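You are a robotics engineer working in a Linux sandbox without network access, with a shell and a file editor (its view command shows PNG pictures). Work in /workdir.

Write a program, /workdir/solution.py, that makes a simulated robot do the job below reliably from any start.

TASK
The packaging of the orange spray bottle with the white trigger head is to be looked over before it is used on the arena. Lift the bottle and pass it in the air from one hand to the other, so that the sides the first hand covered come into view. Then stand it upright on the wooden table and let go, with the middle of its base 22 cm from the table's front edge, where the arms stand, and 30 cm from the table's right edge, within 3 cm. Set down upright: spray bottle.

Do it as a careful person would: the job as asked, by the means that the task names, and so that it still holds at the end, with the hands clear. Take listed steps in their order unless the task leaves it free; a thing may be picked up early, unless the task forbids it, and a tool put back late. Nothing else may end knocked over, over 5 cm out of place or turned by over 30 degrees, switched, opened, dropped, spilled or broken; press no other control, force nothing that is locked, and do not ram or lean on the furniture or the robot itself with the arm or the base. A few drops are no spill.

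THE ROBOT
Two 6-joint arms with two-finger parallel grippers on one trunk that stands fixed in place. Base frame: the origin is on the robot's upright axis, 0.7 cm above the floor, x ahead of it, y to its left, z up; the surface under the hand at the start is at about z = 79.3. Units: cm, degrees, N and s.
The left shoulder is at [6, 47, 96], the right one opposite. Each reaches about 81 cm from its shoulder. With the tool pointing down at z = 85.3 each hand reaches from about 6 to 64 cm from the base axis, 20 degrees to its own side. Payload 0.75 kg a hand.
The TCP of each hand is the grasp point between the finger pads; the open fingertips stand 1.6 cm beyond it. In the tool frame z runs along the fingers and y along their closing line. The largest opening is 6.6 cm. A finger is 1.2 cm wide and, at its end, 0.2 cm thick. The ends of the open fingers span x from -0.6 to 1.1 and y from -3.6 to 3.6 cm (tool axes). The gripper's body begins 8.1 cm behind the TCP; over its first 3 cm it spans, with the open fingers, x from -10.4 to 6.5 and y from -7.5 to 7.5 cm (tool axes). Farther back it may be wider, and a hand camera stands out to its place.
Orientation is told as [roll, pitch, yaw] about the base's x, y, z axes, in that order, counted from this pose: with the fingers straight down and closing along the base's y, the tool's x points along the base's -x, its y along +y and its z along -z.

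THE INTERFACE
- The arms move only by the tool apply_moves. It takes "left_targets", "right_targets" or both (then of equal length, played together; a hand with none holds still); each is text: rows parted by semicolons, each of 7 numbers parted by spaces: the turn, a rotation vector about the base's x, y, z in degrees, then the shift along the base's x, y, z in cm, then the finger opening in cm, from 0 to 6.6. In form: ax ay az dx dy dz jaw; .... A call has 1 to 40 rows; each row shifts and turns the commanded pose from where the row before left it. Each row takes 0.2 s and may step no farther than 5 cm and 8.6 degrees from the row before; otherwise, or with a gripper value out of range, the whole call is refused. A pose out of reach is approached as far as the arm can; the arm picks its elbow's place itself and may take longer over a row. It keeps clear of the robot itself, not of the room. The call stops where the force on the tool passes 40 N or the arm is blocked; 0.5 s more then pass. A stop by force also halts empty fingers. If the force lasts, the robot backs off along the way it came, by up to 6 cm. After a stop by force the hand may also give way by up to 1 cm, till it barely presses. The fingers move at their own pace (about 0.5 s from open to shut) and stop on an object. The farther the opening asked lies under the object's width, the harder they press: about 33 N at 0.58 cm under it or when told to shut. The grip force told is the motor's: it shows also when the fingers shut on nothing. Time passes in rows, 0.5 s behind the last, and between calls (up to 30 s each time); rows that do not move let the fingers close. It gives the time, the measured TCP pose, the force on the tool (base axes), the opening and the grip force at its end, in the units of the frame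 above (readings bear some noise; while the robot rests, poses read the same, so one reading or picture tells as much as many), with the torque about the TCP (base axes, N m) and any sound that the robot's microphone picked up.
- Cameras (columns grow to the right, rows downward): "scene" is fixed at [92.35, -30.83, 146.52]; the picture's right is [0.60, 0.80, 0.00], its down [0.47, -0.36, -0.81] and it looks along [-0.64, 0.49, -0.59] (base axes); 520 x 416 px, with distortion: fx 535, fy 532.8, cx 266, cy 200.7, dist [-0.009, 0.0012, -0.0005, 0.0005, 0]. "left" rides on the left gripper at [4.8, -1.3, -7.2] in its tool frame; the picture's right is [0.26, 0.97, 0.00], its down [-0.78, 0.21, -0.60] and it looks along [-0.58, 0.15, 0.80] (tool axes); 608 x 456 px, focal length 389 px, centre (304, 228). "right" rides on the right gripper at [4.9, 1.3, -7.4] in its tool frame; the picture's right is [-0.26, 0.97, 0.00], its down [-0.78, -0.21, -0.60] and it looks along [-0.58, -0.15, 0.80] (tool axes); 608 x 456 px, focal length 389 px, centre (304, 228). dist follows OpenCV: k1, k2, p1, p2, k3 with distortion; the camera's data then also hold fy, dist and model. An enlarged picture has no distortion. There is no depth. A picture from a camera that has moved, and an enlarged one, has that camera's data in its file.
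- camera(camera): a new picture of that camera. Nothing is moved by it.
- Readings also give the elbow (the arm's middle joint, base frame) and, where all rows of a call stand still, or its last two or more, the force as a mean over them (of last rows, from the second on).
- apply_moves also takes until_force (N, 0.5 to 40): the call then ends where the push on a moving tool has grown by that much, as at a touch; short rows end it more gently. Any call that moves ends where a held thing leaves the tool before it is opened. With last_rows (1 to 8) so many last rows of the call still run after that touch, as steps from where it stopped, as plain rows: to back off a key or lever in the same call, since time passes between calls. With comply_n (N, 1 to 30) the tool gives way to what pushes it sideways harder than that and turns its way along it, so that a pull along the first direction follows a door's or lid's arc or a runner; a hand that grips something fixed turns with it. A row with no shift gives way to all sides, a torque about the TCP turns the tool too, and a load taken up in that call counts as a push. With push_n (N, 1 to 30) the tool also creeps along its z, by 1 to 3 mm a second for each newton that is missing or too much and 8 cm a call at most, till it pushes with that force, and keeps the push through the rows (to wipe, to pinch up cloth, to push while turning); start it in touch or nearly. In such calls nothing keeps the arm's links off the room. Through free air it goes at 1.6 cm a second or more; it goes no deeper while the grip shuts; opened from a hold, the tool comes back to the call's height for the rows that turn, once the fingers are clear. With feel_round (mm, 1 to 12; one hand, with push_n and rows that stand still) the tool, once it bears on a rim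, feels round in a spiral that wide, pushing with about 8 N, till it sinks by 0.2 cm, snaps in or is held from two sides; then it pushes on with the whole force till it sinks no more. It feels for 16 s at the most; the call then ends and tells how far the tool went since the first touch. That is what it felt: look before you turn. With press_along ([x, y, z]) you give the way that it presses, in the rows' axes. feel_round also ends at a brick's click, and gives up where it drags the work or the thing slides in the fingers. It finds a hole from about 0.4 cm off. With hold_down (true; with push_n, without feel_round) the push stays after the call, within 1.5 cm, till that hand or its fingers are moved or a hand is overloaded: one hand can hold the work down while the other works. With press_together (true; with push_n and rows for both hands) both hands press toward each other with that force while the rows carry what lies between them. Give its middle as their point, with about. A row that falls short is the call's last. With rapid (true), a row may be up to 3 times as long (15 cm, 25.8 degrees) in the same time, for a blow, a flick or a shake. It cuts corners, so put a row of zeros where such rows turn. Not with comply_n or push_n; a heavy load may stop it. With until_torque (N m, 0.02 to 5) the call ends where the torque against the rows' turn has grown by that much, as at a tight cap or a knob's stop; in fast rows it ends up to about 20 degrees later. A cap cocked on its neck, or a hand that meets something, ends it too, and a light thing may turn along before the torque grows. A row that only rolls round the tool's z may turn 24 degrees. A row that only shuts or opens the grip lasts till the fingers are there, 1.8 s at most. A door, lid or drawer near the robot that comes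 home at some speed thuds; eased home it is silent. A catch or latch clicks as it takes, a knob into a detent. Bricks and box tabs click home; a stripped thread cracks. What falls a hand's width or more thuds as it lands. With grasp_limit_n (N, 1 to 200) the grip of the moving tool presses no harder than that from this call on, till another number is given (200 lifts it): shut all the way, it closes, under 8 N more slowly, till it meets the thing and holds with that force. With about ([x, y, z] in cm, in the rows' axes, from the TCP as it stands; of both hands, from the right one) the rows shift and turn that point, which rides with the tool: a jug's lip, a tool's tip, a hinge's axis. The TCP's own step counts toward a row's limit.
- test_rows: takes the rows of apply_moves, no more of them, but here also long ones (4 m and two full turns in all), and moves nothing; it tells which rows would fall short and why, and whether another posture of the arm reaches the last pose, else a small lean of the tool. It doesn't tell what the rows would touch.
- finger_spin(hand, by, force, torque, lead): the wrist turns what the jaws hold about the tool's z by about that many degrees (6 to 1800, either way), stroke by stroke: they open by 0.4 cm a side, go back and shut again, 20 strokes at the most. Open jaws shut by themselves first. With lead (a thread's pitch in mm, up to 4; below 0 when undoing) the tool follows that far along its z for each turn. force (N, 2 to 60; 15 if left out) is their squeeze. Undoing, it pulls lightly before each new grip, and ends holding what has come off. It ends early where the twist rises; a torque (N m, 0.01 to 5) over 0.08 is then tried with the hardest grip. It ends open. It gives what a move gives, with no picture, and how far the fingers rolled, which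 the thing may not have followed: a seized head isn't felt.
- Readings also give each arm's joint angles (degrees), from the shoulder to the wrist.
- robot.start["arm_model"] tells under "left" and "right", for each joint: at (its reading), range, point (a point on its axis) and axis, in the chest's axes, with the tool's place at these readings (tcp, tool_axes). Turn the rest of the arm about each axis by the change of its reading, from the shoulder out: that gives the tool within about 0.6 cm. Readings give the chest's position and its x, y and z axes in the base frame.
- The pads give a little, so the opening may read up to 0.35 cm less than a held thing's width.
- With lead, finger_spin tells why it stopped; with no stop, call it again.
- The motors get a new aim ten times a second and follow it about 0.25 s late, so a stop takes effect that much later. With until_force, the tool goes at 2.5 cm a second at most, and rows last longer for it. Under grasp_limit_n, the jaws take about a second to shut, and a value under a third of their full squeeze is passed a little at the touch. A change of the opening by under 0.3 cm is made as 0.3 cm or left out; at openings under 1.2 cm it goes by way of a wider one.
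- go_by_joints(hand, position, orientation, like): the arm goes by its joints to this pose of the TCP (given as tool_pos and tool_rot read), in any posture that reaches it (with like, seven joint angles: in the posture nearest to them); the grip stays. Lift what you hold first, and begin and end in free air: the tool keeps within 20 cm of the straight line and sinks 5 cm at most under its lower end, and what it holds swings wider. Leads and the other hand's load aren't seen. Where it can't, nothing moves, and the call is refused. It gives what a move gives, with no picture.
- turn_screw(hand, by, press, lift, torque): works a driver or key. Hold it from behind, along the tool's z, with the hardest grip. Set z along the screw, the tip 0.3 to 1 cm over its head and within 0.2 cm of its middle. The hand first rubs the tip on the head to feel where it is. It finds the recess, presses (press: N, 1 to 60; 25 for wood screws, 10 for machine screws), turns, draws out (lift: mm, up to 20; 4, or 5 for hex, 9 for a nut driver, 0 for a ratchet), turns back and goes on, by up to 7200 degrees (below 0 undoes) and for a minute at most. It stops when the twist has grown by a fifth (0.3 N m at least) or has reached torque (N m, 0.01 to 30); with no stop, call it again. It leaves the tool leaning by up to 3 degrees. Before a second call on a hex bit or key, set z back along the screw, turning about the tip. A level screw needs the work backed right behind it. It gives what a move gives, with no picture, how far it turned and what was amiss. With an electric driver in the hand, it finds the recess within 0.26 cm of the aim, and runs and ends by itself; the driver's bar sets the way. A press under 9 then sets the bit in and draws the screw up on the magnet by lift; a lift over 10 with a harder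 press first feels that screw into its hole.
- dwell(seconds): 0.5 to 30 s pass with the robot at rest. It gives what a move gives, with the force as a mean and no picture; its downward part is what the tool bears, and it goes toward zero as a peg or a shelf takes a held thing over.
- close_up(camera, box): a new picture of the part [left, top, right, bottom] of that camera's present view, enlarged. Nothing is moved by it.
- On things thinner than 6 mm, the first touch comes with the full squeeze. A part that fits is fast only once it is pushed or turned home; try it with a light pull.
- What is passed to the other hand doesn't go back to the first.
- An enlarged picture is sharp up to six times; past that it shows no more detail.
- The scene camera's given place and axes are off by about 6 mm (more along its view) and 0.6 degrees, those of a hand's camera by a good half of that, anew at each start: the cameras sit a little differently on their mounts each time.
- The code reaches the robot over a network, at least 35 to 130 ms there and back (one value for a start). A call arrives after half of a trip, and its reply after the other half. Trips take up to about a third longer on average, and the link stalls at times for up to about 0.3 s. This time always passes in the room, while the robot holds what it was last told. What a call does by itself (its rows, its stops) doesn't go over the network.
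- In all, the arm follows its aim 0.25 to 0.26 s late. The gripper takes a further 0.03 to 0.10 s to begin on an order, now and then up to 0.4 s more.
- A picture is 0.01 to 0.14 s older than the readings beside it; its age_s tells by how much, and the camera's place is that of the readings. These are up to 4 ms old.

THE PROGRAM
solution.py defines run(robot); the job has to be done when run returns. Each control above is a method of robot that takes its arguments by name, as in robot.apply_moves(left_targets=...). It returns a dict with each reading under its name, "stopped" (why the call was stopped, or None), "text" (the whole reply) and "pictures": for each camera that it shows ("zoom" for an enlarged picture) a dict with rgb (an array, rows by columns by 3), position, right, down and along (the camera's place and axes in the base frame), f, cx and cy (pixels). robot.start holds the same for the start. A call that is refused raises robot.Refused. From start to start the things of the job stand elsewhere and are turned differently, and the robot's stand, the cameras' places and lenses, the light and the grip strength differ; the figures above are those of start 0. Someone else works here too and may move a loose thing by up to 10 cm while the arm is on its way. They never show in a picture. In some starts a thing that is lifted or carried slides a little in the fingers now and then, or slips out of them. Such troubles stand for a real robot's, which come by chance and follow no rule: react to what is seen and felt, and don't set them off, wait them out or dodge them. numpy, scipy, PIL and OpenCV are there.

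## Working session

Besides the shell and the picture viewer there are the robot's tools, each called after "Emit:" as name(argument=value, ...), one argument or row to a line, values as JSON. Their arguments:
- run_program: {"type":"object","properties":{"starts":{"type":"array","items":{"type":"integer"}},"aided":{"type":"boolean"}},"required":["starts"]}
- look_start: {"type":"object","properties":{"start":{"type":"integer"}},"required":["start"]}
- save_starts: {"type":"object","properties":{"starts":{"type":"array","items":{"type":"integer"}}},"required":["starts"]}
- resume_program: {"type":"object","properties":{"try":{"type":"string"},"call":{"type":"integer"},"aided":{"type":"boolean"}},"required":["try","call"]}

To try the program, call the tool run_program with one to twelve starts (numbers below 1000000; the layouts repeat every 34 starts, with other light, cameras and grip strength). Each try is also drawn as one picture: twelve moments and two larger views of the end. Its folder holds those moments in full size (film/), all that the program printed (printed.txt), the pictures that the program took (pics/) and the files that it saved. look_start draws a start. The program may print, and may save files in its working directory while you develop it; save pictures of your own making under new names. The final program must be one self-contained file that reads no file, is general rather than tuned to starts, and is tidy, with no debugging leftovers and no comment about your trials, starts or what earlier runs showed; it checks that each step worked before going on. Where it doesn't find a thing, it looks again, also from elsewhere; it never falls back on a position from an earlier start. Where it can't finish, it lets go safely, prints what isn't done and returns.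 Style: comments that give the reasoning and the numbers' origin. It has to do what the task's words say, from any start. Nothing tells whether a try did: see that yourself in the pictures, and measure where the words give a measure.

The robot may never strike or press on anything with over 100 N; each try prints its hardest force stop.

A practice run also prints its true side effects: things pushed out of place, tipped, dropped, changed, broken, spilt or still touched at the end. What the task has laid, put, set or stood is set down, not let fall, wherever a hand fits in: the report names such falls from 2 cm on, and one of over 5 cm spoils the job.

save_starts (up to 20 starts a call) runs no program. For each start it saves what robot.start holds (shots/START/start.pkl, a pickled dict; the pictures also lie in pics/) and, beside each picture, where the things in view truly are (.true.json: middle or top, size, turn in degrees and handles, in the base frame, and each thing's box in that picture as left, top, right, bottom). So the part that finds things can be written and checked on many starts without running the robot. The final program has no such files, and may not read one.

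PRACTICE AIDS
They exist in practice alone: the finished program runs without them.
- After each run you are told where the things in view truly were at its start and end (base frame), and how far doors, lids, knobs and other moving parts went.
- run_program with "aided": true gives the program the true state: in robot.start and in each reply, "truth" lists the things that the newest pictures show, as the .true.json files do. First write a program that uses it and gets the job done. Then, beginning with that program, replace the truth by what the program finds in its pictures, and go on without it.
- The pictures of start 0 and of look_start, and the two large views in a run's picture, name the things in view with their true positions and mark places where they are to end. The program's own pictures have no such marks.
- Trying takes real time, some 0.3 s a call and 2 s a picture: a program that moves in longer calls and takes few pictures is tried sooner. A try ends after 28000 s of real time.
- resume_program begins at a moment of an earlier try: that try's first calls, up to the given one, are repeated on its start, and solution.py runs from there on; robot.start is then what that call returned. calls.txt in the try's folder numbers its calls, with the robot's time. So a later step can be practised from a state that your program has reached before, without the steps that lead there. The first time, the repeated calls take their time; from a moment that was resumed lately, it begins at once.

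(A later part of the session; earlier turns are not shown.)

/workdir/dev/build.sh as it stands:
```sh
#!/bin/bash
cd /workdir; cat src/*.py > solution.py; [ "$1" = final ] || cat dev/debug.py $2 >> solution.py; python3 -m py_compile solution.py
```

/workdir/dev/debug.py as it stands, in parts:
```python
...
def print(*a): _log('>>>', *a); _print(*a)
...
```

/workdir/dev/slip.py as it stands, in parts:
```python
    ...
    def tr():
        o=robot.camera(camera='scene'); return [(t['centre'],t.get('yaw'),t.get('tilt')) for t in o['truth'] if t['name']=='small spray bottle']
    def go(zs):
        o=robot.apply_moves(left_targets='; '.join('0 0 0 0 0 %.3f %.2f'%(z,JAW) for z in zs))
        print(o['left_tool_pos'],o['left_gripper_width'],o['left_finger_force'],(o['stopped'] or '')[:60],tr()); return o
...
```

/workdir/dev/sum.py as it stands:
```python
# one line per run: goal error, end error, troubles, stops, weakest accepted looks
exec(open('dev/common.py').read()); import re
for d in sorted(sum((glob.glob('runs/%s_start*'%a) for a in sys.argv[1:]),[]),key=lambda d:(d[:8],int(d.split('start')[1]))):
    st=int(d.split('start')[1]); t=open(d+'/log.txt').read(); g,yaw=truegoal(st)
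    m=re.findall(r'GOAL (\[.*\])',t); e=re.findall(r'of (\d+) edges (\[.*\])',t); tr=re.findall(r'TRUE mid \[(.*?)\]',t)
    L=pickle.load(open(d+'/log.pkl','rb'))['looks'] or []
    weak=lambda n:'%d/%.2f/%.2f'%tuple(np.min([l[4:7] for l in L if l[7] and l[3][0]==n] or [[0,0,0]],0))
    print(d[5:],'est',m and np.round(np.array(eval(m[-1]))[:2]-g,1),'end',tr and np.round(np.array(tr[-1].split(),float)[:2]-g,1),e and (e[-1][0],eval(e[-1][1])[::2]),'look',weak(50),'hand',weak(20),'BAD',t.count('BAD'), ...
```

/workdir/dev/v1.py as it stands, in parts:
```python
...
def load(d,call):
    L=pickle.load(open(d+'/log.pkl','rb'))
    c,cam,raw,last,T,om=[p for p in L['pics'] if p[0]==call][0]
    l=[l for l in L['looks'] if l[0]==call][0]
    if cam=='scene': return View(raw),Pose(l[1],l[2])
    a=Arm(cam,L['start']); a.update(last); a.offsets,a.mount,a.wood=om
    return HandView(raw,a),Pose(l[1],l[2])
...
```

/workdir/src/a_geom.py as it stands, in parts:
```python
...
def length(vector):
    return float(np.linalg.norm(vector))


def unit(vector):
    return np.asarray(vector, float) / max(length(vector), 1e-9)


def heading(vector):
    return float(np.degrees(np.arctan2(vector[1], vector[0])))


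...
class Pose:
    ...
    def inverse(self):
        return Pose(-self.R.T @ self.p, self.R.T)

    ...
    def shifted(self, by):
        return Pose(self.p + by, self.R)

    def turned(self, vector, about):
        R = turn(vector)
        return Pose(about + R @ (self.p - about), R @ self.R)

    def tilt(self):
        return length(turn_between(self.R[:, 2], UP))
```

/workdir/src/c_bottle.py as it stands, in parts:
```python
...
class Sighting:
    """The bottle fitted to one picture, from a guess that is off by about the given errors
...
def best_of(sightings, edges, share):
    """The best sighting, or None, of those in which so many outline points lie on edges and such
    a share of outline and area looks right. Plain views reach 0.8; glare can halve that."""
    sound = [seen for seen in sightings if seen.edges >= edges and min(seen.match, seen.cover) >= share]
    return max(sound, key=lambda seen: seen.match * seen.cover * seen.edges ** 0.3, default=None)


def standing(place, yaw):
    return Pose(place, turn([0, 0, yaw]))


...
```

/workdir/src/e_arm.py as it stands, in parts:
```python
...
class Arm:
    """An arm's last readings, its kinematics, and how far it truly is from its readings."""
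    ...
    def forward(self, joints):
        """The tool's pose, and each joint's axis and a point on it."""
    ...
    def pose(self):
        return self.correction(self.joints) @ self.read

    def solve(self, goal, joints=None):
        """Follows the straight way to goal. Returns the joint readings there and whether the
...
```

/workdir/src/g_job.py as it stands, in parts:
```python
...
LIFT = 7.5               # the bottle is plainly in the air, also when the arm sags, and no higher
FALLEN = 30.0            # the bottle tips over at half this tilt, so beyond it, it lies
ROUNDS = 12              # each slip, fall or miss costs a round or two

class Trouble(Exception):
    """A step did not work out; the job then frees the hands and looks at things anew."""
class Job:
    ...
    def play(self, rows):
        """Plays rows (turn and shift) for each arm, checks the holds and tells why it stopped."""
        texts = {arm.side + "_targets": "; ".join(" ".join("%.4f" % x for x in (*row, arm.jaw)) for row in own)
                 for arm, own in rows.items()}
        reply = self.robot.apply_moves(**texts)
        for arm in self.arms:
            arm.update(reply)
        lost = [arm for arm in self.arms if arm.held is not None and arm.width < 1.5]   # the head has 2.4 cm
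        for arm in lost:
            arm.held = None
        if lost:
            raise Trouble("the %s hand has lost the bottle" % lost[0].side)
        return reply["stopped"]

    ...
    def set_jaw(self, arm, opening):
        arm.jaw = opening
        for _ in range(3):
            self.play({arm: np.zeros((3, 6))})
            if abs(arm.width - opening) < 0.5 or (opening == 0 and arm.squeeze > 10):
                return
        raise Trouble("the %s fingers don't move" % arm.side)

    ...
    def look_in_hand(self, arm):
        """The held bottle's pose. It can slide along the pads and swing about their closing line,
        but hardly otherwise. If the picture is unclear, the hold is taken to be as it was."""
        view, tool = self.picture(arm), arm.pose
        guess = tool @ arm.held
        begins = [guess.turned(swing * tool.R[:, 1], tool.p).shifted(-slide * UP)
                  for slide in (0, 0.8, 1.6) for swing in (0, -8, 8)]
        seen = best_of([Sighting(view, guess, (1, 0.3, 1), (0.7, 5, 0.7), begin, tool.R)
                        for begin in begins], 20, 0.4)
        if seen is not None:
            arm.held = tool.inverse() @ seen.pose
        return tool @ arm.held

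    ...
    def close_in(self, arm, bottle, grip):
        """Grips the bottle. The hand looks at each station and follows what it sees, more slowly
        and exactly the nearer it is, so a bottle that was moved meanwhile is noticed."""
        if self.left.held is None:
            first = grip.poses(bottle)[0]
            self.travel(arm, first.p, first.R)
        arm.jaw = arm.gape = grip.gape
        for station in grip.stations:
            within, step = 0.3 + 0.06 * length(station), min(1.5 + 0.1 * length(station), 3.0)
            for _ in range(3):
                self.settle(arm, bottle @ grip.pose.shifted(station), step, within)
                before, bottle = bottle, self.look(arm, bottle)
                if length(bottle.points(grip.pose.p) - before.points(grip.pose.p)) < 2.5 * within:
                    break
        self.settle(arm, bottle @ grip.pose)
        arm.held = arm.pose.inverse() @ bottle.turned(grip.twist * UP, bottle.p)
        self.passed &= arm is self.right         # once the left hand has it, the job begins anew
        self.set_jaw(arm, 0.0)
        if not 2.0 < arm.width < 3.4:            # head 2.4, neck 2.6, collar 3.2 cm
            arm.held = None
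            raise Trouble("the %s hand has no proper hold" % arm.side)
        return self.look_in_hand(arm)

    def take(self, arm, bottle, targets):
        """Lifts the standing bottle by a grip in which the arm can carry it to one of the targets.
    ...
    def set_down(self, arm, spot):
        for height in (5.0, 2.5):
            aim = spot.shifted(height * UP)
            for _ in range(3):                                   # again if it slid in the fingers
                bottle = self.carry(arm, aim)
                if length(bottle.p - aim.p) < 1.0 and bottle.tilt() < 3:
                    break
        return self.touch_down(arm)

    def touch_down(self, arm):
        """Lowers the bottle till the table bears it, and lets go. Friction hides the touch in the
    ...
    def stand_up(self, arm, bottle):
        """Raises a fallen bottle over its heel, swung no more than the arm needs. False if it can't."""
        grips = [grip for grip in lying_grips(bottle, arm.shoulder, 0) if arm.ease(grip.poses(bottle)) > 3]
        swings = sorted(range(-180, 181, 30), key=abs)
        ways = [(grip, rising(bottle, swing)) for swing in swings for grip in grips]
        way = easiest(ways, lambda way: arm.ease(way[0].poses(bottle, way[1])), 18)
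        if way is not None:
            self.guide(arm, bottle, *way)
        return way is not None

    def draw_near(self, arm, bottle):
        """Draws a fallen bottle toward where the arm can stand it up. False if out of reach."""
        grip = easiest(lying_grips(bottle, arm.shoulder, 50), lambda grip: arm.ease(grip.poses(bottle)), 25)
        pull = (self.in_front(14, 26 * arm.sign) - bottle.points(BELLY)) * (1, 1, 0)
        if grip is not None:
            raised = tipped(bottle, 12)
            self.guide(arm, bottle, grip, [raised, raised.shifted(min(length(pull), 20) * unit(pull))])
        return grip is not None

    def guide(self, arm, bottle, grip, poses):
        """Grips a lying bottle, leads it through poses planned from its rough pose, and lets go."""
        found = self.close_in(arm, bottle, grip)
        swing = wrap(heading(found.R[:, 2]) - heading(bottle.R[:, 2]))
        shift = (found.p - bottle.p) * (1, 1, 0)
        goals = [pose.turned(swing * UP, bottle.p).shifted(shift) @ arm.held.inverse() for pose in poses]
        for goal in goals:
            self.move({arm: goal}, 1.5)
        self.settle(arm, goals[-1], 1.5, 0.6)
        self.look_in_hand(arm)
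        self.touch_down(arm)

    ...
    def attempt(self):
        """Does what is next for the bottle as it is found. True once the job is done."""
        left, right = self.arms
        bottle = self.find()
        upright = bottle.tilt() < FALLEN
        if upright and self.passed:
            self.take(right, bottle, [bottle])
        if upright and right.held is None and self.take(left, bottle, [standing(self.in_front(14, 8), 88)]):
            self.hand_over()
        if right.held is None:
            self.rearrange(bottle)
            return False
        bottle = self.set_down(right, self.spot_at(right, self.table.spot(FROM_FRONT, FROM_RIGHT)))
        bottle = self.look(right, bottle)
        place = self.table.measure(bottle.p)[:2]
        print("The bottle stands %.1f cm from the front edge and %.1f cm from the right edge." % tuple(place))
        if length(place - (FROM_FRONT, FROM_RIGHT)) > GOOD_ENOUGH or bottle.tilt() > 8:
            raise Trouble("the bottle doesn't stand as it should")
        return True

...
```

```bash
cd /workdir && cat > dev/sub.py <<'E'
def sub(p, *pairs):
    s=open(p).read()
    for a,b in pairs:
        if isinstance(a,tuple): a=s[s.index(a[0]):s.index(a[1],s.index(a[0]))]
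        assert a in s, (p,a)
        s=s.replace(a,b)
    open(p,'w').write(s)
E
python3 - <<'E'
exec(open('dev/sub.py').read())
sub('src/e_arm.py',("(3.7)\n","""(3.7)
# Half a centimetre under the width of head (2.4) and neck (2.6) gives a grip of 20 N or more.
# Fingers told to shut would snap after a bottle that slips, and could fling it.
HOLD = 1.9
"""))
sub('src/g_job.py',
 ("arm.width < 1.5]   # the head has 2.4 cm","arm.width < HOLD + 0.2]"),
 ("abs(arm.width - opening) < 0.5 or (opening == 0 and arm.squeeze > 10)","abs(arm.width - opening) < 0.2 or (opening == HOLD and arm.squeeze > 8)"),
 ("self.set_jaw(arm, 0.0)\n        if not 2.0 < arm.width < 3.4:            # head 2.4, neck 2.6, collar 3.2 cm","self.set_jaw(arm, HOLD)\n        if arm.width > 3.4:                      # wider than head, neck or collar"),
 (("        begins = [guess.turned(swing * tool.R[:, 1]","        return tool @ arm.held"),
 '''        for swings in ((0, -8, 8), (-16, 16, -24, 24, -32, 32)):
            begins = [guess.shifted(-slide * UP).turned(swing * tool.R[:, 1], tool.p)
                      for slide in (0, 0.8, 1.6) for swing in swings]
            seen = best_of([Sighting(view, guess, (1, 0.3, 1), (0.7, 0.6 * max(swings), 0.7), begin, tool.R)
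                            for begin in begins], 20, 0.4)
            if seen is not None:
                arm.held = tool.inverse() @ seen.pose
                break
'''),
 ('''                    break
        return self.touch_down(arm)
''','''                    break
        if bottle.tilt() > UPRIGHT:
            raise Trouble("the bottle hangs askew")
        return self.touch_down(arm)
'''),
 ("bottle.tilt() > 8:","bottle.tilt() > UPRIGHT:"),
 ("FALLEN = 30.0            # the bottle tips over at half this tilt, so beyond it, it lies\n","UPRIGHT, FALLEN = 8.0, 30.0      # tilts well under and over the 13 degrees at which it tips over\n"),
 ('''            self.guide(arm, bottle, *way)
''','''            bottle = self.guide(arm, bottle, *way)
            self.set_down(arm, standing([*arm.pose.p[:2], self.table.z], heading(bottle.R[:, 0])))
'''),
 ("* unit(pull))])\n","* unit(pull))])\n            self.touch_down(arm)\n"),
 ("leads it through poses planned from its rough pose, and lets go.","and leads it through poses that were planned from its rough pose."),
 ("Grips a lying bottle, and","Grips a lying bottle and"),
 ('''        self.look_in_hand(arm)
        self.touch_down(arm)
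''','''        return self.look_in_hand(arm)
'''))
E
cat > dev/r4.py <<'E'
exec(open('dev/common.py').read())
L=Arm('left',pickle.load(open('shots/0/start.pkl','rb')))
q=np.array([61,5.3,104.5,-70.3,41.4,-92.9]); P=L.forward(q)[0]
for a in range(8,73,8):
    q,ok=L.solve(P.turned(-a*UP,P.p),q); print(a,q.round(),ok)
E
python3 dev/r4.py; dev/build.sh
cat >> dev/sum.py <<'E'
    S=pickle.load(open(d+'/log.pkl','rb')); b=[x for x in S['start'].get('truth',[]) if x['name']=='small spray bottle']
    ls=t.split('\n')
    if b and tr and length(np.array(tr[0].split(),float)[:2]-b[0]['centre'][:2])>1.5: print('   MOVED before find',b[0]['centre'],tr[0])
    for k,l in enumerate(ls):
        if 'Trouble' in l:
            f=lambda ls:next((x[x.index('TRUE')+5:] for x in ls if 'TRUE' in x),None)
            print('  ',l[13:],'|',f(ls[k::-1]),'->',f(ls[k:]))
E
```

```text
8 [ 58.   3. 108. -70.  31. -98.] True
16 [  54.    1.  111.  -68.   21. -105.] True
24 [  50.   -1.  112.  -53.   11. -125.] True
32 [  47.   -1.  112.    9.    6. -175.] False
40 [  43.   -1.  111.   56.   14. -175.] False
48 [  38.    1.  109.   67.   24. -175.] False
56 [  35.    3.  107.   69.   35. -175.] False
64 [  32.    6.  103.   69.   45. -175.] False
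72 [  30.   10.   98.   68.   55. -175.] False
```

Emit:
run_program(
  starts=[15,2,1,8,9,11],
  aided=true,
)

```text
start 15: the program ran to its end; ended at 93 s after 78 calls; force stops 0; side effects: none; picture: runs/021_start15/film.png
truly, at the start (base frame, cm): small spray bottle middle [36.9, 13.5, 90.8], turned -84.0 degrees; table front strip top [36.6, 38.3, 79.6], turned -84.0 degrees; small spray bottle trigger middle [36.6, 16.5, 97.6], turned to -0.0 degrees (shut 0.0, open 20.0); blue armour brick middle [58.3, 27.9, 83.7], turned 16.0 degrees; white flipper toy robot rear wheels middle [58.7, 28.0, 80.7], turned to -0.0 degrees (shut 0.0, open 360.0); trophy cup middle [60.9, -4.5, 84.8], turned -94.0 degrees; white flipper toy robot middle [62.2, 29.0, 81.5], turned 16.0 degrees; grey scoop of the white robot middle [63.9, 29.4, 82.0], turned to -0.0 degrees (shut 0.0, open 70.0); red score dial middle [63.9, -17.0, 81.3], turned to 0.0 degrees (shut 0.0, open 200.0); blue score dial middle [64.8, -26.1, 81.3], turned to 0.0 degrees (shut 0.0, open 200.0)
truly, at the end (base frame, cm): small spray bottle middle [48.3, -5.0, 90.8], turned -104.0 degrees; blue armour brick middle [58.3, 27.9, 83.7], turned 16.0 degrees; small spray bottle trigger middle [49.0, -2.1, 97.6], turned to -0.0 degrees (shut 0.0, open 20.0); white flipper toy robot rear wheels middle [58.7, 28.0, 80.7], turned to -0.0 degrees (shut 0.0, open 360.0); white flipper toy robot middle [62.2, 29.0, 81.5], turned 16.0 degrees; grey scoop of the white robot middle [63.9, 29.4, 82.0], turned to -0.0 degrees (shut 0.0, open 70.0); white flipper toy robot front wheels middle [62.9, 29.1, 80.7], turned to -0.0 degrees (shut 0.0, open 360.0); blue score dial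 middle [64.8, -26.1, 81.3], turned to 0.0 degrees (shut 0.0, open 200.0)
truly, parts that move: small spray bottle trigger turns from 0 (shut) to 20 (open) degrees: -0 at the start, -0 to -0 on the way, -0 at the end; white flipper toy robot rear wheels turns from 0 (shut) to 360 (open) degrees: -0 at the start, -0 to -0 on the way, -0 at the end; grey scoop of the white robot turns from 0 (shut) to 70 (open) degrees: -0 at the start, -0 to -0 on the way, -0 at the end; red score dial turns from 0 (shut) to 200 (open) degrees: 0 at the start, 0 to 0 on the way, 0 at the end; blue score dial turns from 0 (shut) to 200 (open) degrees: 0 at the start, 0 to 0 on the way, 0 at the end; white flipper toy robot front wheels turns from 0 (shut) to 360 (open) degrees: -0 at the start, -0 to -0 on the way, -0 at the end; green flipper toy robot rear wheels turns from 0 (shut) to 360 (open) degrees: -0 at the start, -0 to -0 on the way, -0 at the end
The bottle stands 21.3 cm from the front edge and 29.3 cm from the right edge.
Done: the bottle was passed from hand to hand and stands at its place.

start 2: the program ran to its end; ended at 91 s after 72 calls; force stops 0; side effects: none; picture: runs/021_start2/film.png
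truly, at the start (base frame, cm): small spray bottle middle [50.8, 21.4, 92.1], turned -93.0 degrees; table front strip top [39.6, 30.6, 80.9], turned -93.0 degrees; trophy cup middle [56.8, -15.5, 86.2], turned -103.0 degrees; red score dial middle [57.8, -28.3, 82.6], turned to 0.0 degrees (shut 0.0, open 200.0); small spray bottle trigger middle [51.0, 24.5, 98.9], turned to -0.0 degrees (shut 0.0, open 20.0); blue armour brick middle [59.3, 16.9, 85.1], turned 7.0 degrees; blue score dial middle [57.2, -37.4, 82.6], turned to 0.0 degrees (shut 0.0, open 200.0); grey flywheel middle [70.0, 71.9, 85.3], turned to 0.0 degrees (shut 0.0, open 360.0); white flipper toy robot middle [63.4, 17.4, 82.8], turned 7.0 degrees
truly, at the end (base frame, cm): small spray bottle middle [44.8, -14.8, 92.1], turned -95.0 degrees; table front strip top [39.6, 30.6, 80.9], turned -93.0 degrees; small spray bottle trigger middle [45.0, -11.8, 98.9], turned to -0.0 degrees (shut 0.0, open 20.0); blue score dial middle [57.2, -37.4, 82.6], turned to 0.0 degrees (shut 0.0, open 200.0); red score dial middle [57.8, -28.3, 82.6], turned to 0.0 degrees (shut 0.0, open 200.0); trophy cup middle [56.8, -15.5, 86.2], turned -103.0 degrees; blue armour brick middle [59.3, 16.9, 85.1], turned 7.0 degrees
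truly, parts that move: red score dial turns from 0 (shut) to 200 (open) degrees: 0 at the start, 0 to 0 on the way, 0 at the end; small spray bottle trigger turns from 0 (shut) to 20 (open) degrees: -0 at the start, -0 to -0 on the way, -0 at the end; blue score dial turns from 0 (shut) to 200 (open) degrees: 0 at the start, 0 to 0 on the way, 0 at the end; grey flywheel turns from 0 (shut) to 360 (open) degrees: 0 at the start, 0 to 0 on the way, 0 at the end; grey scoop of the white robot turns from 0 (shut) to 70 (open) degrees: -0 at the start, -0 to -0 on the way, -0 at the end; white flipper toy robot rear wheels turns from 0 (shut) to 360 (open) degrees: -0 at the start, -0 to -0 on the way, -0 at the end; white flipper toy robot front wheels turns from 0 (shut) to 360 (open) degrees: -0 at the start, -0 to -0 on the way, -0 at the end; dial turns from 0 (shut) to 355 (open) degrees: 0 at the start, 0 to 0 on the way, 0 at the end
The bottle stands 22.1 cm from the front edge and 28.5 cm from the right edge.
Done: the bottle was passed from hand to hand and stands at its place.

start 1: the program ran to its end; ended at 91 s after 73 calls; force stops 0; side effects: none; picture: runs/021_start1/film.png
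truly, at the start (base frame, cm): small spray bottle middle [52.7, 32.4, 91.1], turned -84.0 degrees; table front strip top [38.5, 37.3, 79.8], turned -84.0 degrees; trophy cup middle [63.4, -5.2, 85.1], turned -94.0 degrees
truly, at the end (base frame, cm): small spray bottle middle [51.5, -5.2, 91.1], turned -115.0 degrees; table front strip top [38.5, 37.3, 79.8], turned -84.0 degrees; blue armour brick middle [60.3, 27.2, 84.0], turned 16.0 degrees; small spray bottle trigger middle [52.8, -2.4, 97.9], turned to -0.0 degrees (shut 0.0, open 20.0); white flipper toy robot rear wheels middle [60.7, 27.3, 81.0], turned to -0.0 degrees (shut 0.0, open 360.0); white flipper toy robot middle [64.2, 28.3, 81.7], turned 16.0 degrees; grey scoop of the white robot middle [65.8, 28.8, 82.3], turned to -0.0 degrees (shut 0.0, open 70.0)
truly, parts that move: small spray bottle trigger turns from 0 (shut) to 20 (open) degrees: -0 at the start, -0 to -0 on the way, -0 at the end; red score dial turns from 0 (shut) to 200 (open) degrees: 0 at the start, 0 to 0 on the way, 0 at the end; blue score dial turns from 0 (shut) to 200 (open) degrees: 0 at the start, 0 to 0 on the way, 0 at the end; white flipper toy robot rear wheels turns from 0 (shut) to 360 (open) degrees: -0 at the start, -0 to -0 on the way, -0 at the end; grey scoop of the white robot turns from 0 (shut) to 70 (open) degrees: -0 at the start, -0 to -0 on the way, -0 at the end; white flipper toy robot front wheels turns from 0 (shut) to 360 (open) degrees: -0 at the start, -0 to -0 on the way, -0 at the end; green flipper toy robot rear wheels turns from 0 (shut) to 360 (open) degrees: -0 at the start, -0 to -0 on the way, -0 at the end; bell plunger slides from 0 (shut) to 6 (open) mm: -0 at the start, -0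 to -0 on the way, -0 at the end
The bottle stands 21.9 cm from the front edge and 30.2 cm from the right edge.
Done: the bottle was passed from hand to hand and stands at its place.

start 8: the program ran to its end; ended at 88 s after 75 calls; force stops 0; side effects: none; picture: runs/021_start8/film.png
truly, at the start (base frame, cm): small spray bottle middle [35.1, 19.4, 90.8], turned -87.0 degrees; table front strip top [37.8, 33.3, 79.6], turned -87.0 degrees; small spray bottle trigger middle [35.0, 22.4, 97.6], turned to -0.0 degrees (shut 0.0, open 20.0); trophy cup middle [60.3, -10.5, 84.9], turned -97.0 degrees; blue armour brick middle [59.0, 21.9, 83.8], turned 13.0 degrees; red score dial middle [62.7, -23.1, 81.3], turned to 0.0 degrees (shut 0.0, open 200.0); white flipper toy robot rear wheels middle [59.4, 22.0, 80.8], turned to -0.0 degrees (shut 0.0, open 360.0); white flipper toy robot middle [63.0, 22.9, 81.5], turned 13.0 degrees; blue score dial middle [63.2, -32.2, 81.3], turned to 0.0 degrees (shut 0.0, open 200.0); grey scoop of the white robot middle [64.6, 23.3, 82.1], turned to -0.0 degrees (shut 0.0, open 70.0)
truly, at the end (base frame, cm): small spray bottle middle [48.2, -9.8, 90.9], turned -114.0 degrees; table front strip top [37.8, 33.3, 79.6], turned -87.0 degrees; small spray bottle trigger middle [49.4, -7.0, 97.6], turned to -0.0 degrees (shut 0.0, open 20.0); blue score dial middle [63.2, -32.2, 81.3], turned to 0.0 degrees (shut 0.0, open 200.0); white flipper toy robot rear wheels middle [59.4, 22.0, 80.8], turned to -0.0 degrees (shut 0.0, open 360.0); white flipper toy robot middle [63.0, 22.9, 81.5], turned 13.0 degrees
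truly, parts that move: small spray bottle trigger turns from 0 (shut) to 20 (open) degrees: -0 at the start, -0 to -0 on the way, -0 at the end; red score dial turns from 0 (shut) to 200 (open) degrees: 0 at the start, 0 to 0 on the way, 0 at the end; white flipper toy robot rear wheels turns from 0 (shut) to 360 (open) degrees: -0 at the start, -0 to -0 on the way, -0 at the end; blue score dial turns from 0 (shut) to 200 (open) degrees: 0 at the start, 0 to 0 on the way, 0 at the end; grey scoop of the white robot turns from 0 (shut) to 70 (open) degrees: -0 at the start, -0 to -0 on the way, -0 at the end; white flipper toy robot front wheels turns from 0 (shut) to 360 (open) degrees: -0 at the start, -0 to -0 on the way, -0 at the end; green flipper toy robot rear wheels turns from 0 (shut) to 360 (open) degrees: -0 at the start, -0 to -0 on the way, -0 at the end
The bottle stands 21.5 cm from the front edge and 30.5 cm from the right edge.
Done: the bottle was passed from hand to hand and stands at its place.

start 9: the program ran to its end; ended at 93 s after 76 calls; force stops 0; side effects: none; picture: runs/021_start9/film.png
truly, at the start (base frame, cm): small spray bottle middle [51.9, 28.1, 91.0], turned -89.0 degrees; table front strip top [37.8, 34.6, 79.7], turned -89.0 degrees; small spray bottle trigger middle [51.8, 31.2, 97.8], turned to -0.0 degrees (shut 0.0, open 20.0); trophy cup middle [58.6, -10.0, 85.0], turned -99.0 degrees; red score dial middle [60.6, -22.7, 81.4], turned to 0.0 degrees (shut 0.0, open 200.0); blue score dial middle [60.7, -31.8, 81.4], turned to 0.0 degrees (shut 0.0, open 200.0); blue armour brick middle [58.6, 22.4, 83.9], turned 11.0 degrees; white flipper toy robot rear wheels middle [59.0, 22.5,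 80.9], turned to -0.0 degrees (shut 0.0, open 360.0); white flipper toy robot middle [62.6, 23.2, 81.6], turned 11.0 degrees
truly, at the end (base frame, cm): small spray bottle middle [46.6, -8.8, 91.0], turned -116.0 degrees; table front strip top [37.8, 34.6, 79.7], turned -89.0 degrees; small spray bottle trigger middle [47.9, -6.1, 97.8], turned to -0.0 degrees (shut 0.0, open 20.0); blue armour brick middle [58.6, 22.4, 83.9], turned 11.0 degrees; blue score dial middle [60.7, -31.8, 81.4], turned to 0.0 degrees (shut 0.0, open 200.0); white flipper toy robot rear wheels middle [59.0, 22.5, 80.9], turned to -0.0 degrees (shut 0.0, open 360.0); white flipper toy robot middle [62.6, 23.2, 81.6], turned 11.0 degrees; grey scoop of the white robot middle [64.3, 23.5, 82.2], turned to -0.0 degrees (shut 0.0, open 70.0)
truly, parts that move: small spray bottle trigger turns from 0 (shut) to 20 (open) degrees: -0 at the start, -0 to -0 on the way, -0 at the end; red score dial turns from 0 (shut) to 200 (open) degrees: 0 at the start, 0 to 0 on the way, 0 at the end; blue score dial turns from 0 (shut) to 200 (open) degrees: 0 at the start, 0 to 0 on the way, 0 at the end; white flipper toy robot rear wheels turns from 0 (shut) to 360 (open) degrees: -0 at the start, -0 to -0 on the way, -0 at the end; grey scoop of the white robot turns from 0 (shut) to 70 (open) degrees: -0 at the start, -0 to -0 on the way, -0 at the end; white flipper toy robot front wheels turns from 0 (shut) to 360 (open) degrees: -0 at the start, -0 to -0 on the way, -0 at the end; green flipper toy robot rear wheels turns from 0 (shut) to 360 (open) degrees: -0 at the start, -0 to -0 on the way, -0 at the end; dial turns from 0 (shut) to 355 (open) degrees: 0 at the start, 0 to 0 on the way,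 0 at the end
The bottle stands 21.6 cm from the front edge and 30.2 cm from the right edge.
Done: the bottle was passed from hand to hand and stands at its place.

start 11: the program ran to its end; ended at 93 s after 74 calls; force stops 0; side effects: none; picture: runs/021_start11/film.png
truly, at the start (base frame, cm): small spray bottle middle [33.5, 21.5, 90.8], turned -87.0 degrees; table front strip top [36.2, 33.1, 79.6], turned -87.0 degrees; small spray bottle trigger middle [33.4, 24.6, 97.6], turned to -0.0 degrees (shut 0.0, open 20.0); blue armour brick middle [57.4, 21.8, 83.7], turned 13.0 degrees; white flipper toy robot rear wheels middle [57.8, 21.9, 80.7], turned to -0.0 degrees (shut 0.0, open 360.0); white flipper toy robot middle [61.4, 22.7, 81.5], turned 13.0 degrees; trophy cup middle [58.7, -10.7, 84.8], turned -97.0 degrees; grey scoop of the white robot middle [63.0, 23.1, 82.0], turned to -0.0 degrees (shut 0.0, open 70.0); white flipper toy robot front wheels middle [62.1, 22.9, 80.7], turned to -0.0 degrees (shut 0.0, open 360.0); red score dial middle [61.1, -23.3, 81.2], turned to 0.0 degrees (shut 0.0, open 200.0); sponge middle [75.1, 26.3, 81.2]
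truly, at the end (base frame, cm): small spray bottle middle [46.5, -10.2, 90.8], turned -105.0 degrees; table front strip top [36.2, 33.1, 79.6], turned -87.0 degrees; small spray bottle trigger middle [47.4, -7.2, 97.6], turned to -0.0 degrees (shut 0.0, open 20.0); blue armour brick middle [57.4, 21.8, 83.7], turned 13.0 degrees; blue score dial middle [61.6, -32.4, 81.2], turned to 0.0 degrees (shut 0.0, open 200.0); white flipper toy robot rear wheels middle [57.8, 21.9, 80.7], turned to -0.0 degrees (shut 0.0, open 360.0); white flipper toy robot middle [61.4, 22.7, 81.5], turned 13.0 degrees; red score dial middle [61.1, -23.3, 81.2], turned to 0.0 degrees (shut 0.0, open 200.0); grey scoop of the white robot middle [63.0, 23.1, 82.0], turned to -0.0 degrees (shut 0.0, open 70.0); white flipper toy robot front wheels middle [62.1, 22.9, 80.7], turned to -0.0 degrees (shut 0.0, open 360.0)
truly, parts that move: small spray bottle trigger turns from 0 (shut) to 20 (open) degrees: -0 at the start, -0 to -0 on the way, -0 at the end; white flipper toy robot rear wheels turns from 0 (shut) to 360 (open) degrees: -0 at the start, -0 to -0 on the way, -0 at the end; grey scoop of the white robot turns from 0 (shut) to 70 (open) degrees: -0 at the start, -0 to -0 on the way, -0 at the end; white flipper toy robot front wheels turns from 0 (shut) to 360 (open) degrees: -0 at the start, -0 to -0 on the way, -0 at the end; red score dial turns from 0 (shut) to 200 (open) degrees: 0 at the start, 0 to 0 on the way, 0 at the end; green flipper toy robot rear wheels turns from 0 (shut) to 360 (open) degrees: -0 at the start, -0 to -0 on the way, -0 at the end; grey scoop of the green robot turns from 0 (shut) to 70 (open) degrees: -0 at the start, -0 to -0 on the way, -0 at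 the end; blue score dial turns from 0 (shut) to 200 (open) degrees: 0 at the start, 0 to 0 on the way, 0 at the end
The bottle stands 21.9 cm from the front edge and 29.9 cm from the right edge.
Done: the bottle was passed from hand to hand and stands at its place.
```

```bash
cd /workdir && python3 dev/sum.py 021
```

```text
021_start1 est [-0.3  0.2] end [-0.3  0.7] ('1411', [0.36, 0.4]) look 132/0.81/0.92 hand 24/0.42/0.85 BAD 0 stops 0
021_start2 est [-0.3 -0.4] end [-0.1 -0.8] ('1543', [0.37, 0.4]) look 123/0.75/0.93 hand 33/0.44/0.89 BAD 0 stops 0
021_start8 est [-0.2  0.3] end [-0.4  0.7] ('1256', [0.4, 0.39]) look 127/0.75/0.92 hand 25/0.41/0.87 BAD 0 stops 0
021_start9 est [-0.5  0.5] end [-0.4  0.8] ('1590', [0.36, 0.38]) look 126/0.75/0.92 hand 28/0.42/0.62 BAD 0 stops 0
021_start11 est [0.  0.1] end [-0.4  0.4] ('1437', [0.4, 0.39]) look 129/0.76/0.90 hand 34/0.45/0.91 BAD 0 stops 0
021_start15 est [-0.7  0.2] end [-0.9 -0.1] ('934', [0.35, 0.4]) look 115/0.75/0.79 hand 29/0.45/0.80 BAD 0 stops 0
```

```bash
cd /workdir && for s in 15 1 2; do echo == $s; awk '/w 2\.[0-9]* [123][0-9]\./{f=1} f' runs/021_start$s/log.txt | grep -v "0.   0.  -0.5" | sed 's/mid \[[^]]*\] //g; s/tilt \[[^]]*\] //' | grep -E "look|^#[0-9]+ [0-9]+s l" | cut -c1-120 | head -18; done
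```

```text
== 15
#34 42s l 3 [0. 0. 0.] -> [36.4 12.7 99.4] F [-1.  3.  4.] w 2.38 19.9 
  look 35 left  54 0.92 0.95 foot 79.7 yaw 96 tcp [ 0.4  0.  20.2] | TRUE foot 79.6 yaw 96 tilt 0
#36 44s l 9 [ 0.2 -0.1  7.6] -> [ 36.8  12.5 104.3] F [  0.  -1. -15.] w 2.38 19.7 
#37 46s l 4 [-0.3  0.1  2.7] -> [ 36.5  12.5 107.2] F [  6.  -2. -10.] w 2.38 20.1 
  look 38 left  37 0.79 0.95 foot 86.8 yaw 96 tcp [ 0.3  0.1 20.8] | TRUE foot 86.1 yaw 96 tilt 3
#39 48s l 10 [  6.3 -12.2   0.7] -> [ 42.9   0.5 108.7] F [-16.  13. -11.] w 2.38 20.1 
#40 50s l 2 [-0.  -0.2 -0.9] -> [ 42.8   0.3 107.8] F [-18.  13.  -9.] w 2.38 20.0 
  look 41 left  29 0.72 0.91 foot 87.0 yaw 88 tcp [ 0.2  0.  21.2] | TRUE foot 86.1 yaw 88 tilt 4
  look 43 right  186 0.87 0.93 foot 87.0 yaw 88 tcp [-12.6   0.5  19.7] | TRUE foot 86.1 yaw 88 tilt 4
  look 45 right  136 0.78 0.94 foot 86.9 yaw 88 tcp [-6.  -0.  16.2] | TRUE foot 86.1 yaw 88 tilt 4
  look 47 right  115 0.75 0.94 foot 86.9 yaw 88 tcp [ 0.2 -0.1 14.7] | TRUE foot 86.1 yaw 88 tilt 4
  look 49 right  39 0.52 0.93 foot 87.0 yaw 88 tcp [ 0.2 -0.1 14.6] | TRUE foot 86.1 yaw 88 tilt 4
#50 59s l 3 [0. 0. 0.] -> [ 42.9   0.2 108.5] F [-12.   9.  -5.] w 6.6 0.1 
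#51 61s l 7 [0.3 6.4 4.8] -> [ 43.4   6.  112.3] F [13. -9.  1.] w 6.6 0.0 
#52 62s l 3 [0.2 4.6 3. ] -> [ 43.7  10.8 115.7] F [ 16. -10.   3.] w 6.6 0.0 
  look 53 right  37 0.55 0.87 foot 85.8 yaw 88 tcp [ 0.2 -0.1 15.1] | TRUE foot 85.4 yaw 88 tilt 5
  look 57 right  34 0.51 0.85 foot 84.5 yaw 75 tcp [ 0.2 -0.1 15. ] | TRUE foot 84.2 yaw 75 tilt 2
  look 60 right  35 0.49 0.83 foot 83.0 yaw 75 tcp [ 0.1 -0.1 15. ] | TRUE foot 82.8 yaw 75 tilt 2
== 1
#33 41s l 3 [0. 0. 0.] -> [ 53.2  31.9 100.8] F [2. 1. 5.] w 2.42 21.1 
  look 34 left  43 0.78 0.85 foot 79.8 yaw 114 tcp [ 0.3 -0.2 20.4] | TRUE foot 79.8 yaw 112 tilt 0
#35 43s l 9 [-0.1 -0.   7.4] -> [ 53.2  31.9 105.1] F [ -0.   1. -13.] w 2.38 21.0 
#36 45s l 5 [-0.1 -0.   3.1] -> [ 53.4  31.9 108.2] F [  1.   0. -14.] w 2.38 20.8 
  look 37 left  42 0.78 0.88 foot 87.3 yaw 114 tcp [ 0.2 -0.1 20.3] | TRUE foot 87.1 yaw 114 tilt 2
#38 50s l 22 [-10.9 -31.    0.2] -> [ 42.    0.8 109.8] F [-15.  13.  -7.] w 2.38 20.7 
#39 52s l 2 [ 0.5  0.1 -1.4] -> [ 42.3   0.6 108.6] F [-12.   8.  -5.] w 2.38 20.3 
  look 40 left  24 0.71 0.87 foot 86.7 yaw 88 tcp [ 0.2 -0.1 21.4] | TRUE foot 86.4 yaw 88 tilt 1
  look 42 right  186 0.91 0.94 foot 86.6 yaw 88 tcp [-12.8   0.4  20.1] | TRUE foot 86.4 yaw 88 tilt 1
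  look 44 right  151 0.81 0.95 foot 86.6 yaw 88 tcp [-6.   0.2 16.7] | TRUE foot 86.4 yaw 88 tilt 1
  look 46 right  132 0.87 0.96 foot 86.6 yaw 88 tcp [ 0.2  0.  14.7] | TRUE foot 86.4 yaw 88 tilt 1
  look 48 right  45 0.65 0.95 foot 86.4 yaw 88 tcp [ 0.2 -0.3 14.8] | TRUE foot 86.4 yaw 88 tilt 0
#49 61s l 3 [0. 0. 0.] -> [ 42.2   0.6 108.6] F [-9.  7. -4.] w 6.6 0.0 
#50 63s l 7 [0.1 6.8 3.6] -> [ 43.1   6.9 111.8] F [ 14. -10.  -0.] w 6.6 0.0 
#51 64s l 4 [0.1 4.9 3.7] -> [ 43.2  12.  115.6] F [ 6. -4. -4.] w 6.6 0.0 
  look 52 right  43 0.64 0.94 foot 85.8 yaw 88 tcp [ 0.3 -0.3 14.9] | TRUE foot 85.8 yaw 88 tilt 1
  look 54 right  29 0.45 0.92 foot 84.8 yaw 65 tcp [ 0.3 -0.3 14.8] | TRUE foot 84.8 yaw 65 tilt 2
  look 56 right  34 0.49 0.94 foot 83.2 yaw 65 tcp [ 0.3 -0.3 14.7] | TRUE foot 83.0 yaw 65 tilt 2
== 2
#32 42s l 3 [0. 0. 0.] -> [ 50.4  19.8 101.4] F [2. 1. 5.] w 2.4 19.9 
  look 33 left  47 0.98 0.98 foot 81.3 yaw 103 tcp [ 0.6 -0.1 20.5] | TRUE foot 80.9 yaw 103 tilt 0
#34 44s l 9 [0.1 0.  7.3] -> [ 50.8  19.8 105.4] F [  0.   1. -14.] w 2.38 19.7 
#35 46s l 5 [-0.3  0.1  3.3] -> [ 50.6  19.9 108.6] F [  1.  -1. -13.] w 2.38 19.5 
  look 36 left  43 0.81 0.97 foot 88.8 yaw 103 tcp [ 0.6 -0.1 20.4] | TRUE foot 88.1 yaw 105 tilt 1
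#37 50s l 13 [-10.  -15.2  -0.2] -> [ 40.    4.7 110.5] F [-15.  12.  -8.] w 2.38 19.8 
#38 51s l 3 [ 0.5 -0.1 -2.1] -> [ 40.5   4.5 108.8] F [-4.  1. -1.] w 2.38 19.6 
  look 39 left  43 0.81 0.96 foot 89.0 yaw 88 tcp [ 0.6 -0.1 20.4] | TRUE foot 88.4 yaw 89 tilt 1
  look 41 right  176 0.86 0.94 foot 88.7 yaw 89 tcp [-12.7   0.7  20.2] | TRUE foot 88.4 yaw 89 tilt 1
  look 43 right  137 0.75 0.94 foot 88.8 yaw 89 tcp [-6.  -0.  16.4] | TRUE foot 88.4 yaw 89 tilt 1
  look 45 right  123 0.83 0.96 foot 88.8 yaw 89 tcp [-0.  -0.1 14.7] | TRUE foot 88.4 yaw 89 tilt 1
  look 47 right  44 0.65 0.95 foot 88.7 yaw 89 tcp [ 0.  -0.2 14.8] | TRUE foot 88.3 yaw 89 tilt 1
#48 60s l 3 [0. 0. 0.] -> [ 40.5   4.4 109. ] F [-1. -0.  0.] w 6.6 0.1 
#49 62s l 7 [0.2 6.9 3.4] -> [ 41.2  11.1 111.9] F [15. -9.  2.] w 6.6 0.0 
#50 64s l 4 [0.2 4.9 3.5] -> [ 41.4  16.  115. ] F [-1. -2. -7.] w 6.6 0.1 
  look 51 right  38 0.58 0.94 foot 88.0 yaw 89 tcp [ 0.  -0.2 14.7] | TRUE foot 87.5 yaw 89 tilt 1
  look 54 right  33 0.44 0.89 foot 86.1 yaw 85 tcp [-0.  -0.3 14.7] | TRUE foot 85.3 yaw 85 tilt 5
  look 57 right  36 0.47 0.89 foot 83.4 yaw 85 tcp [-0.  -0.3 14.7] | TRUE foot 82.8 yaw 85 tilt 4
```

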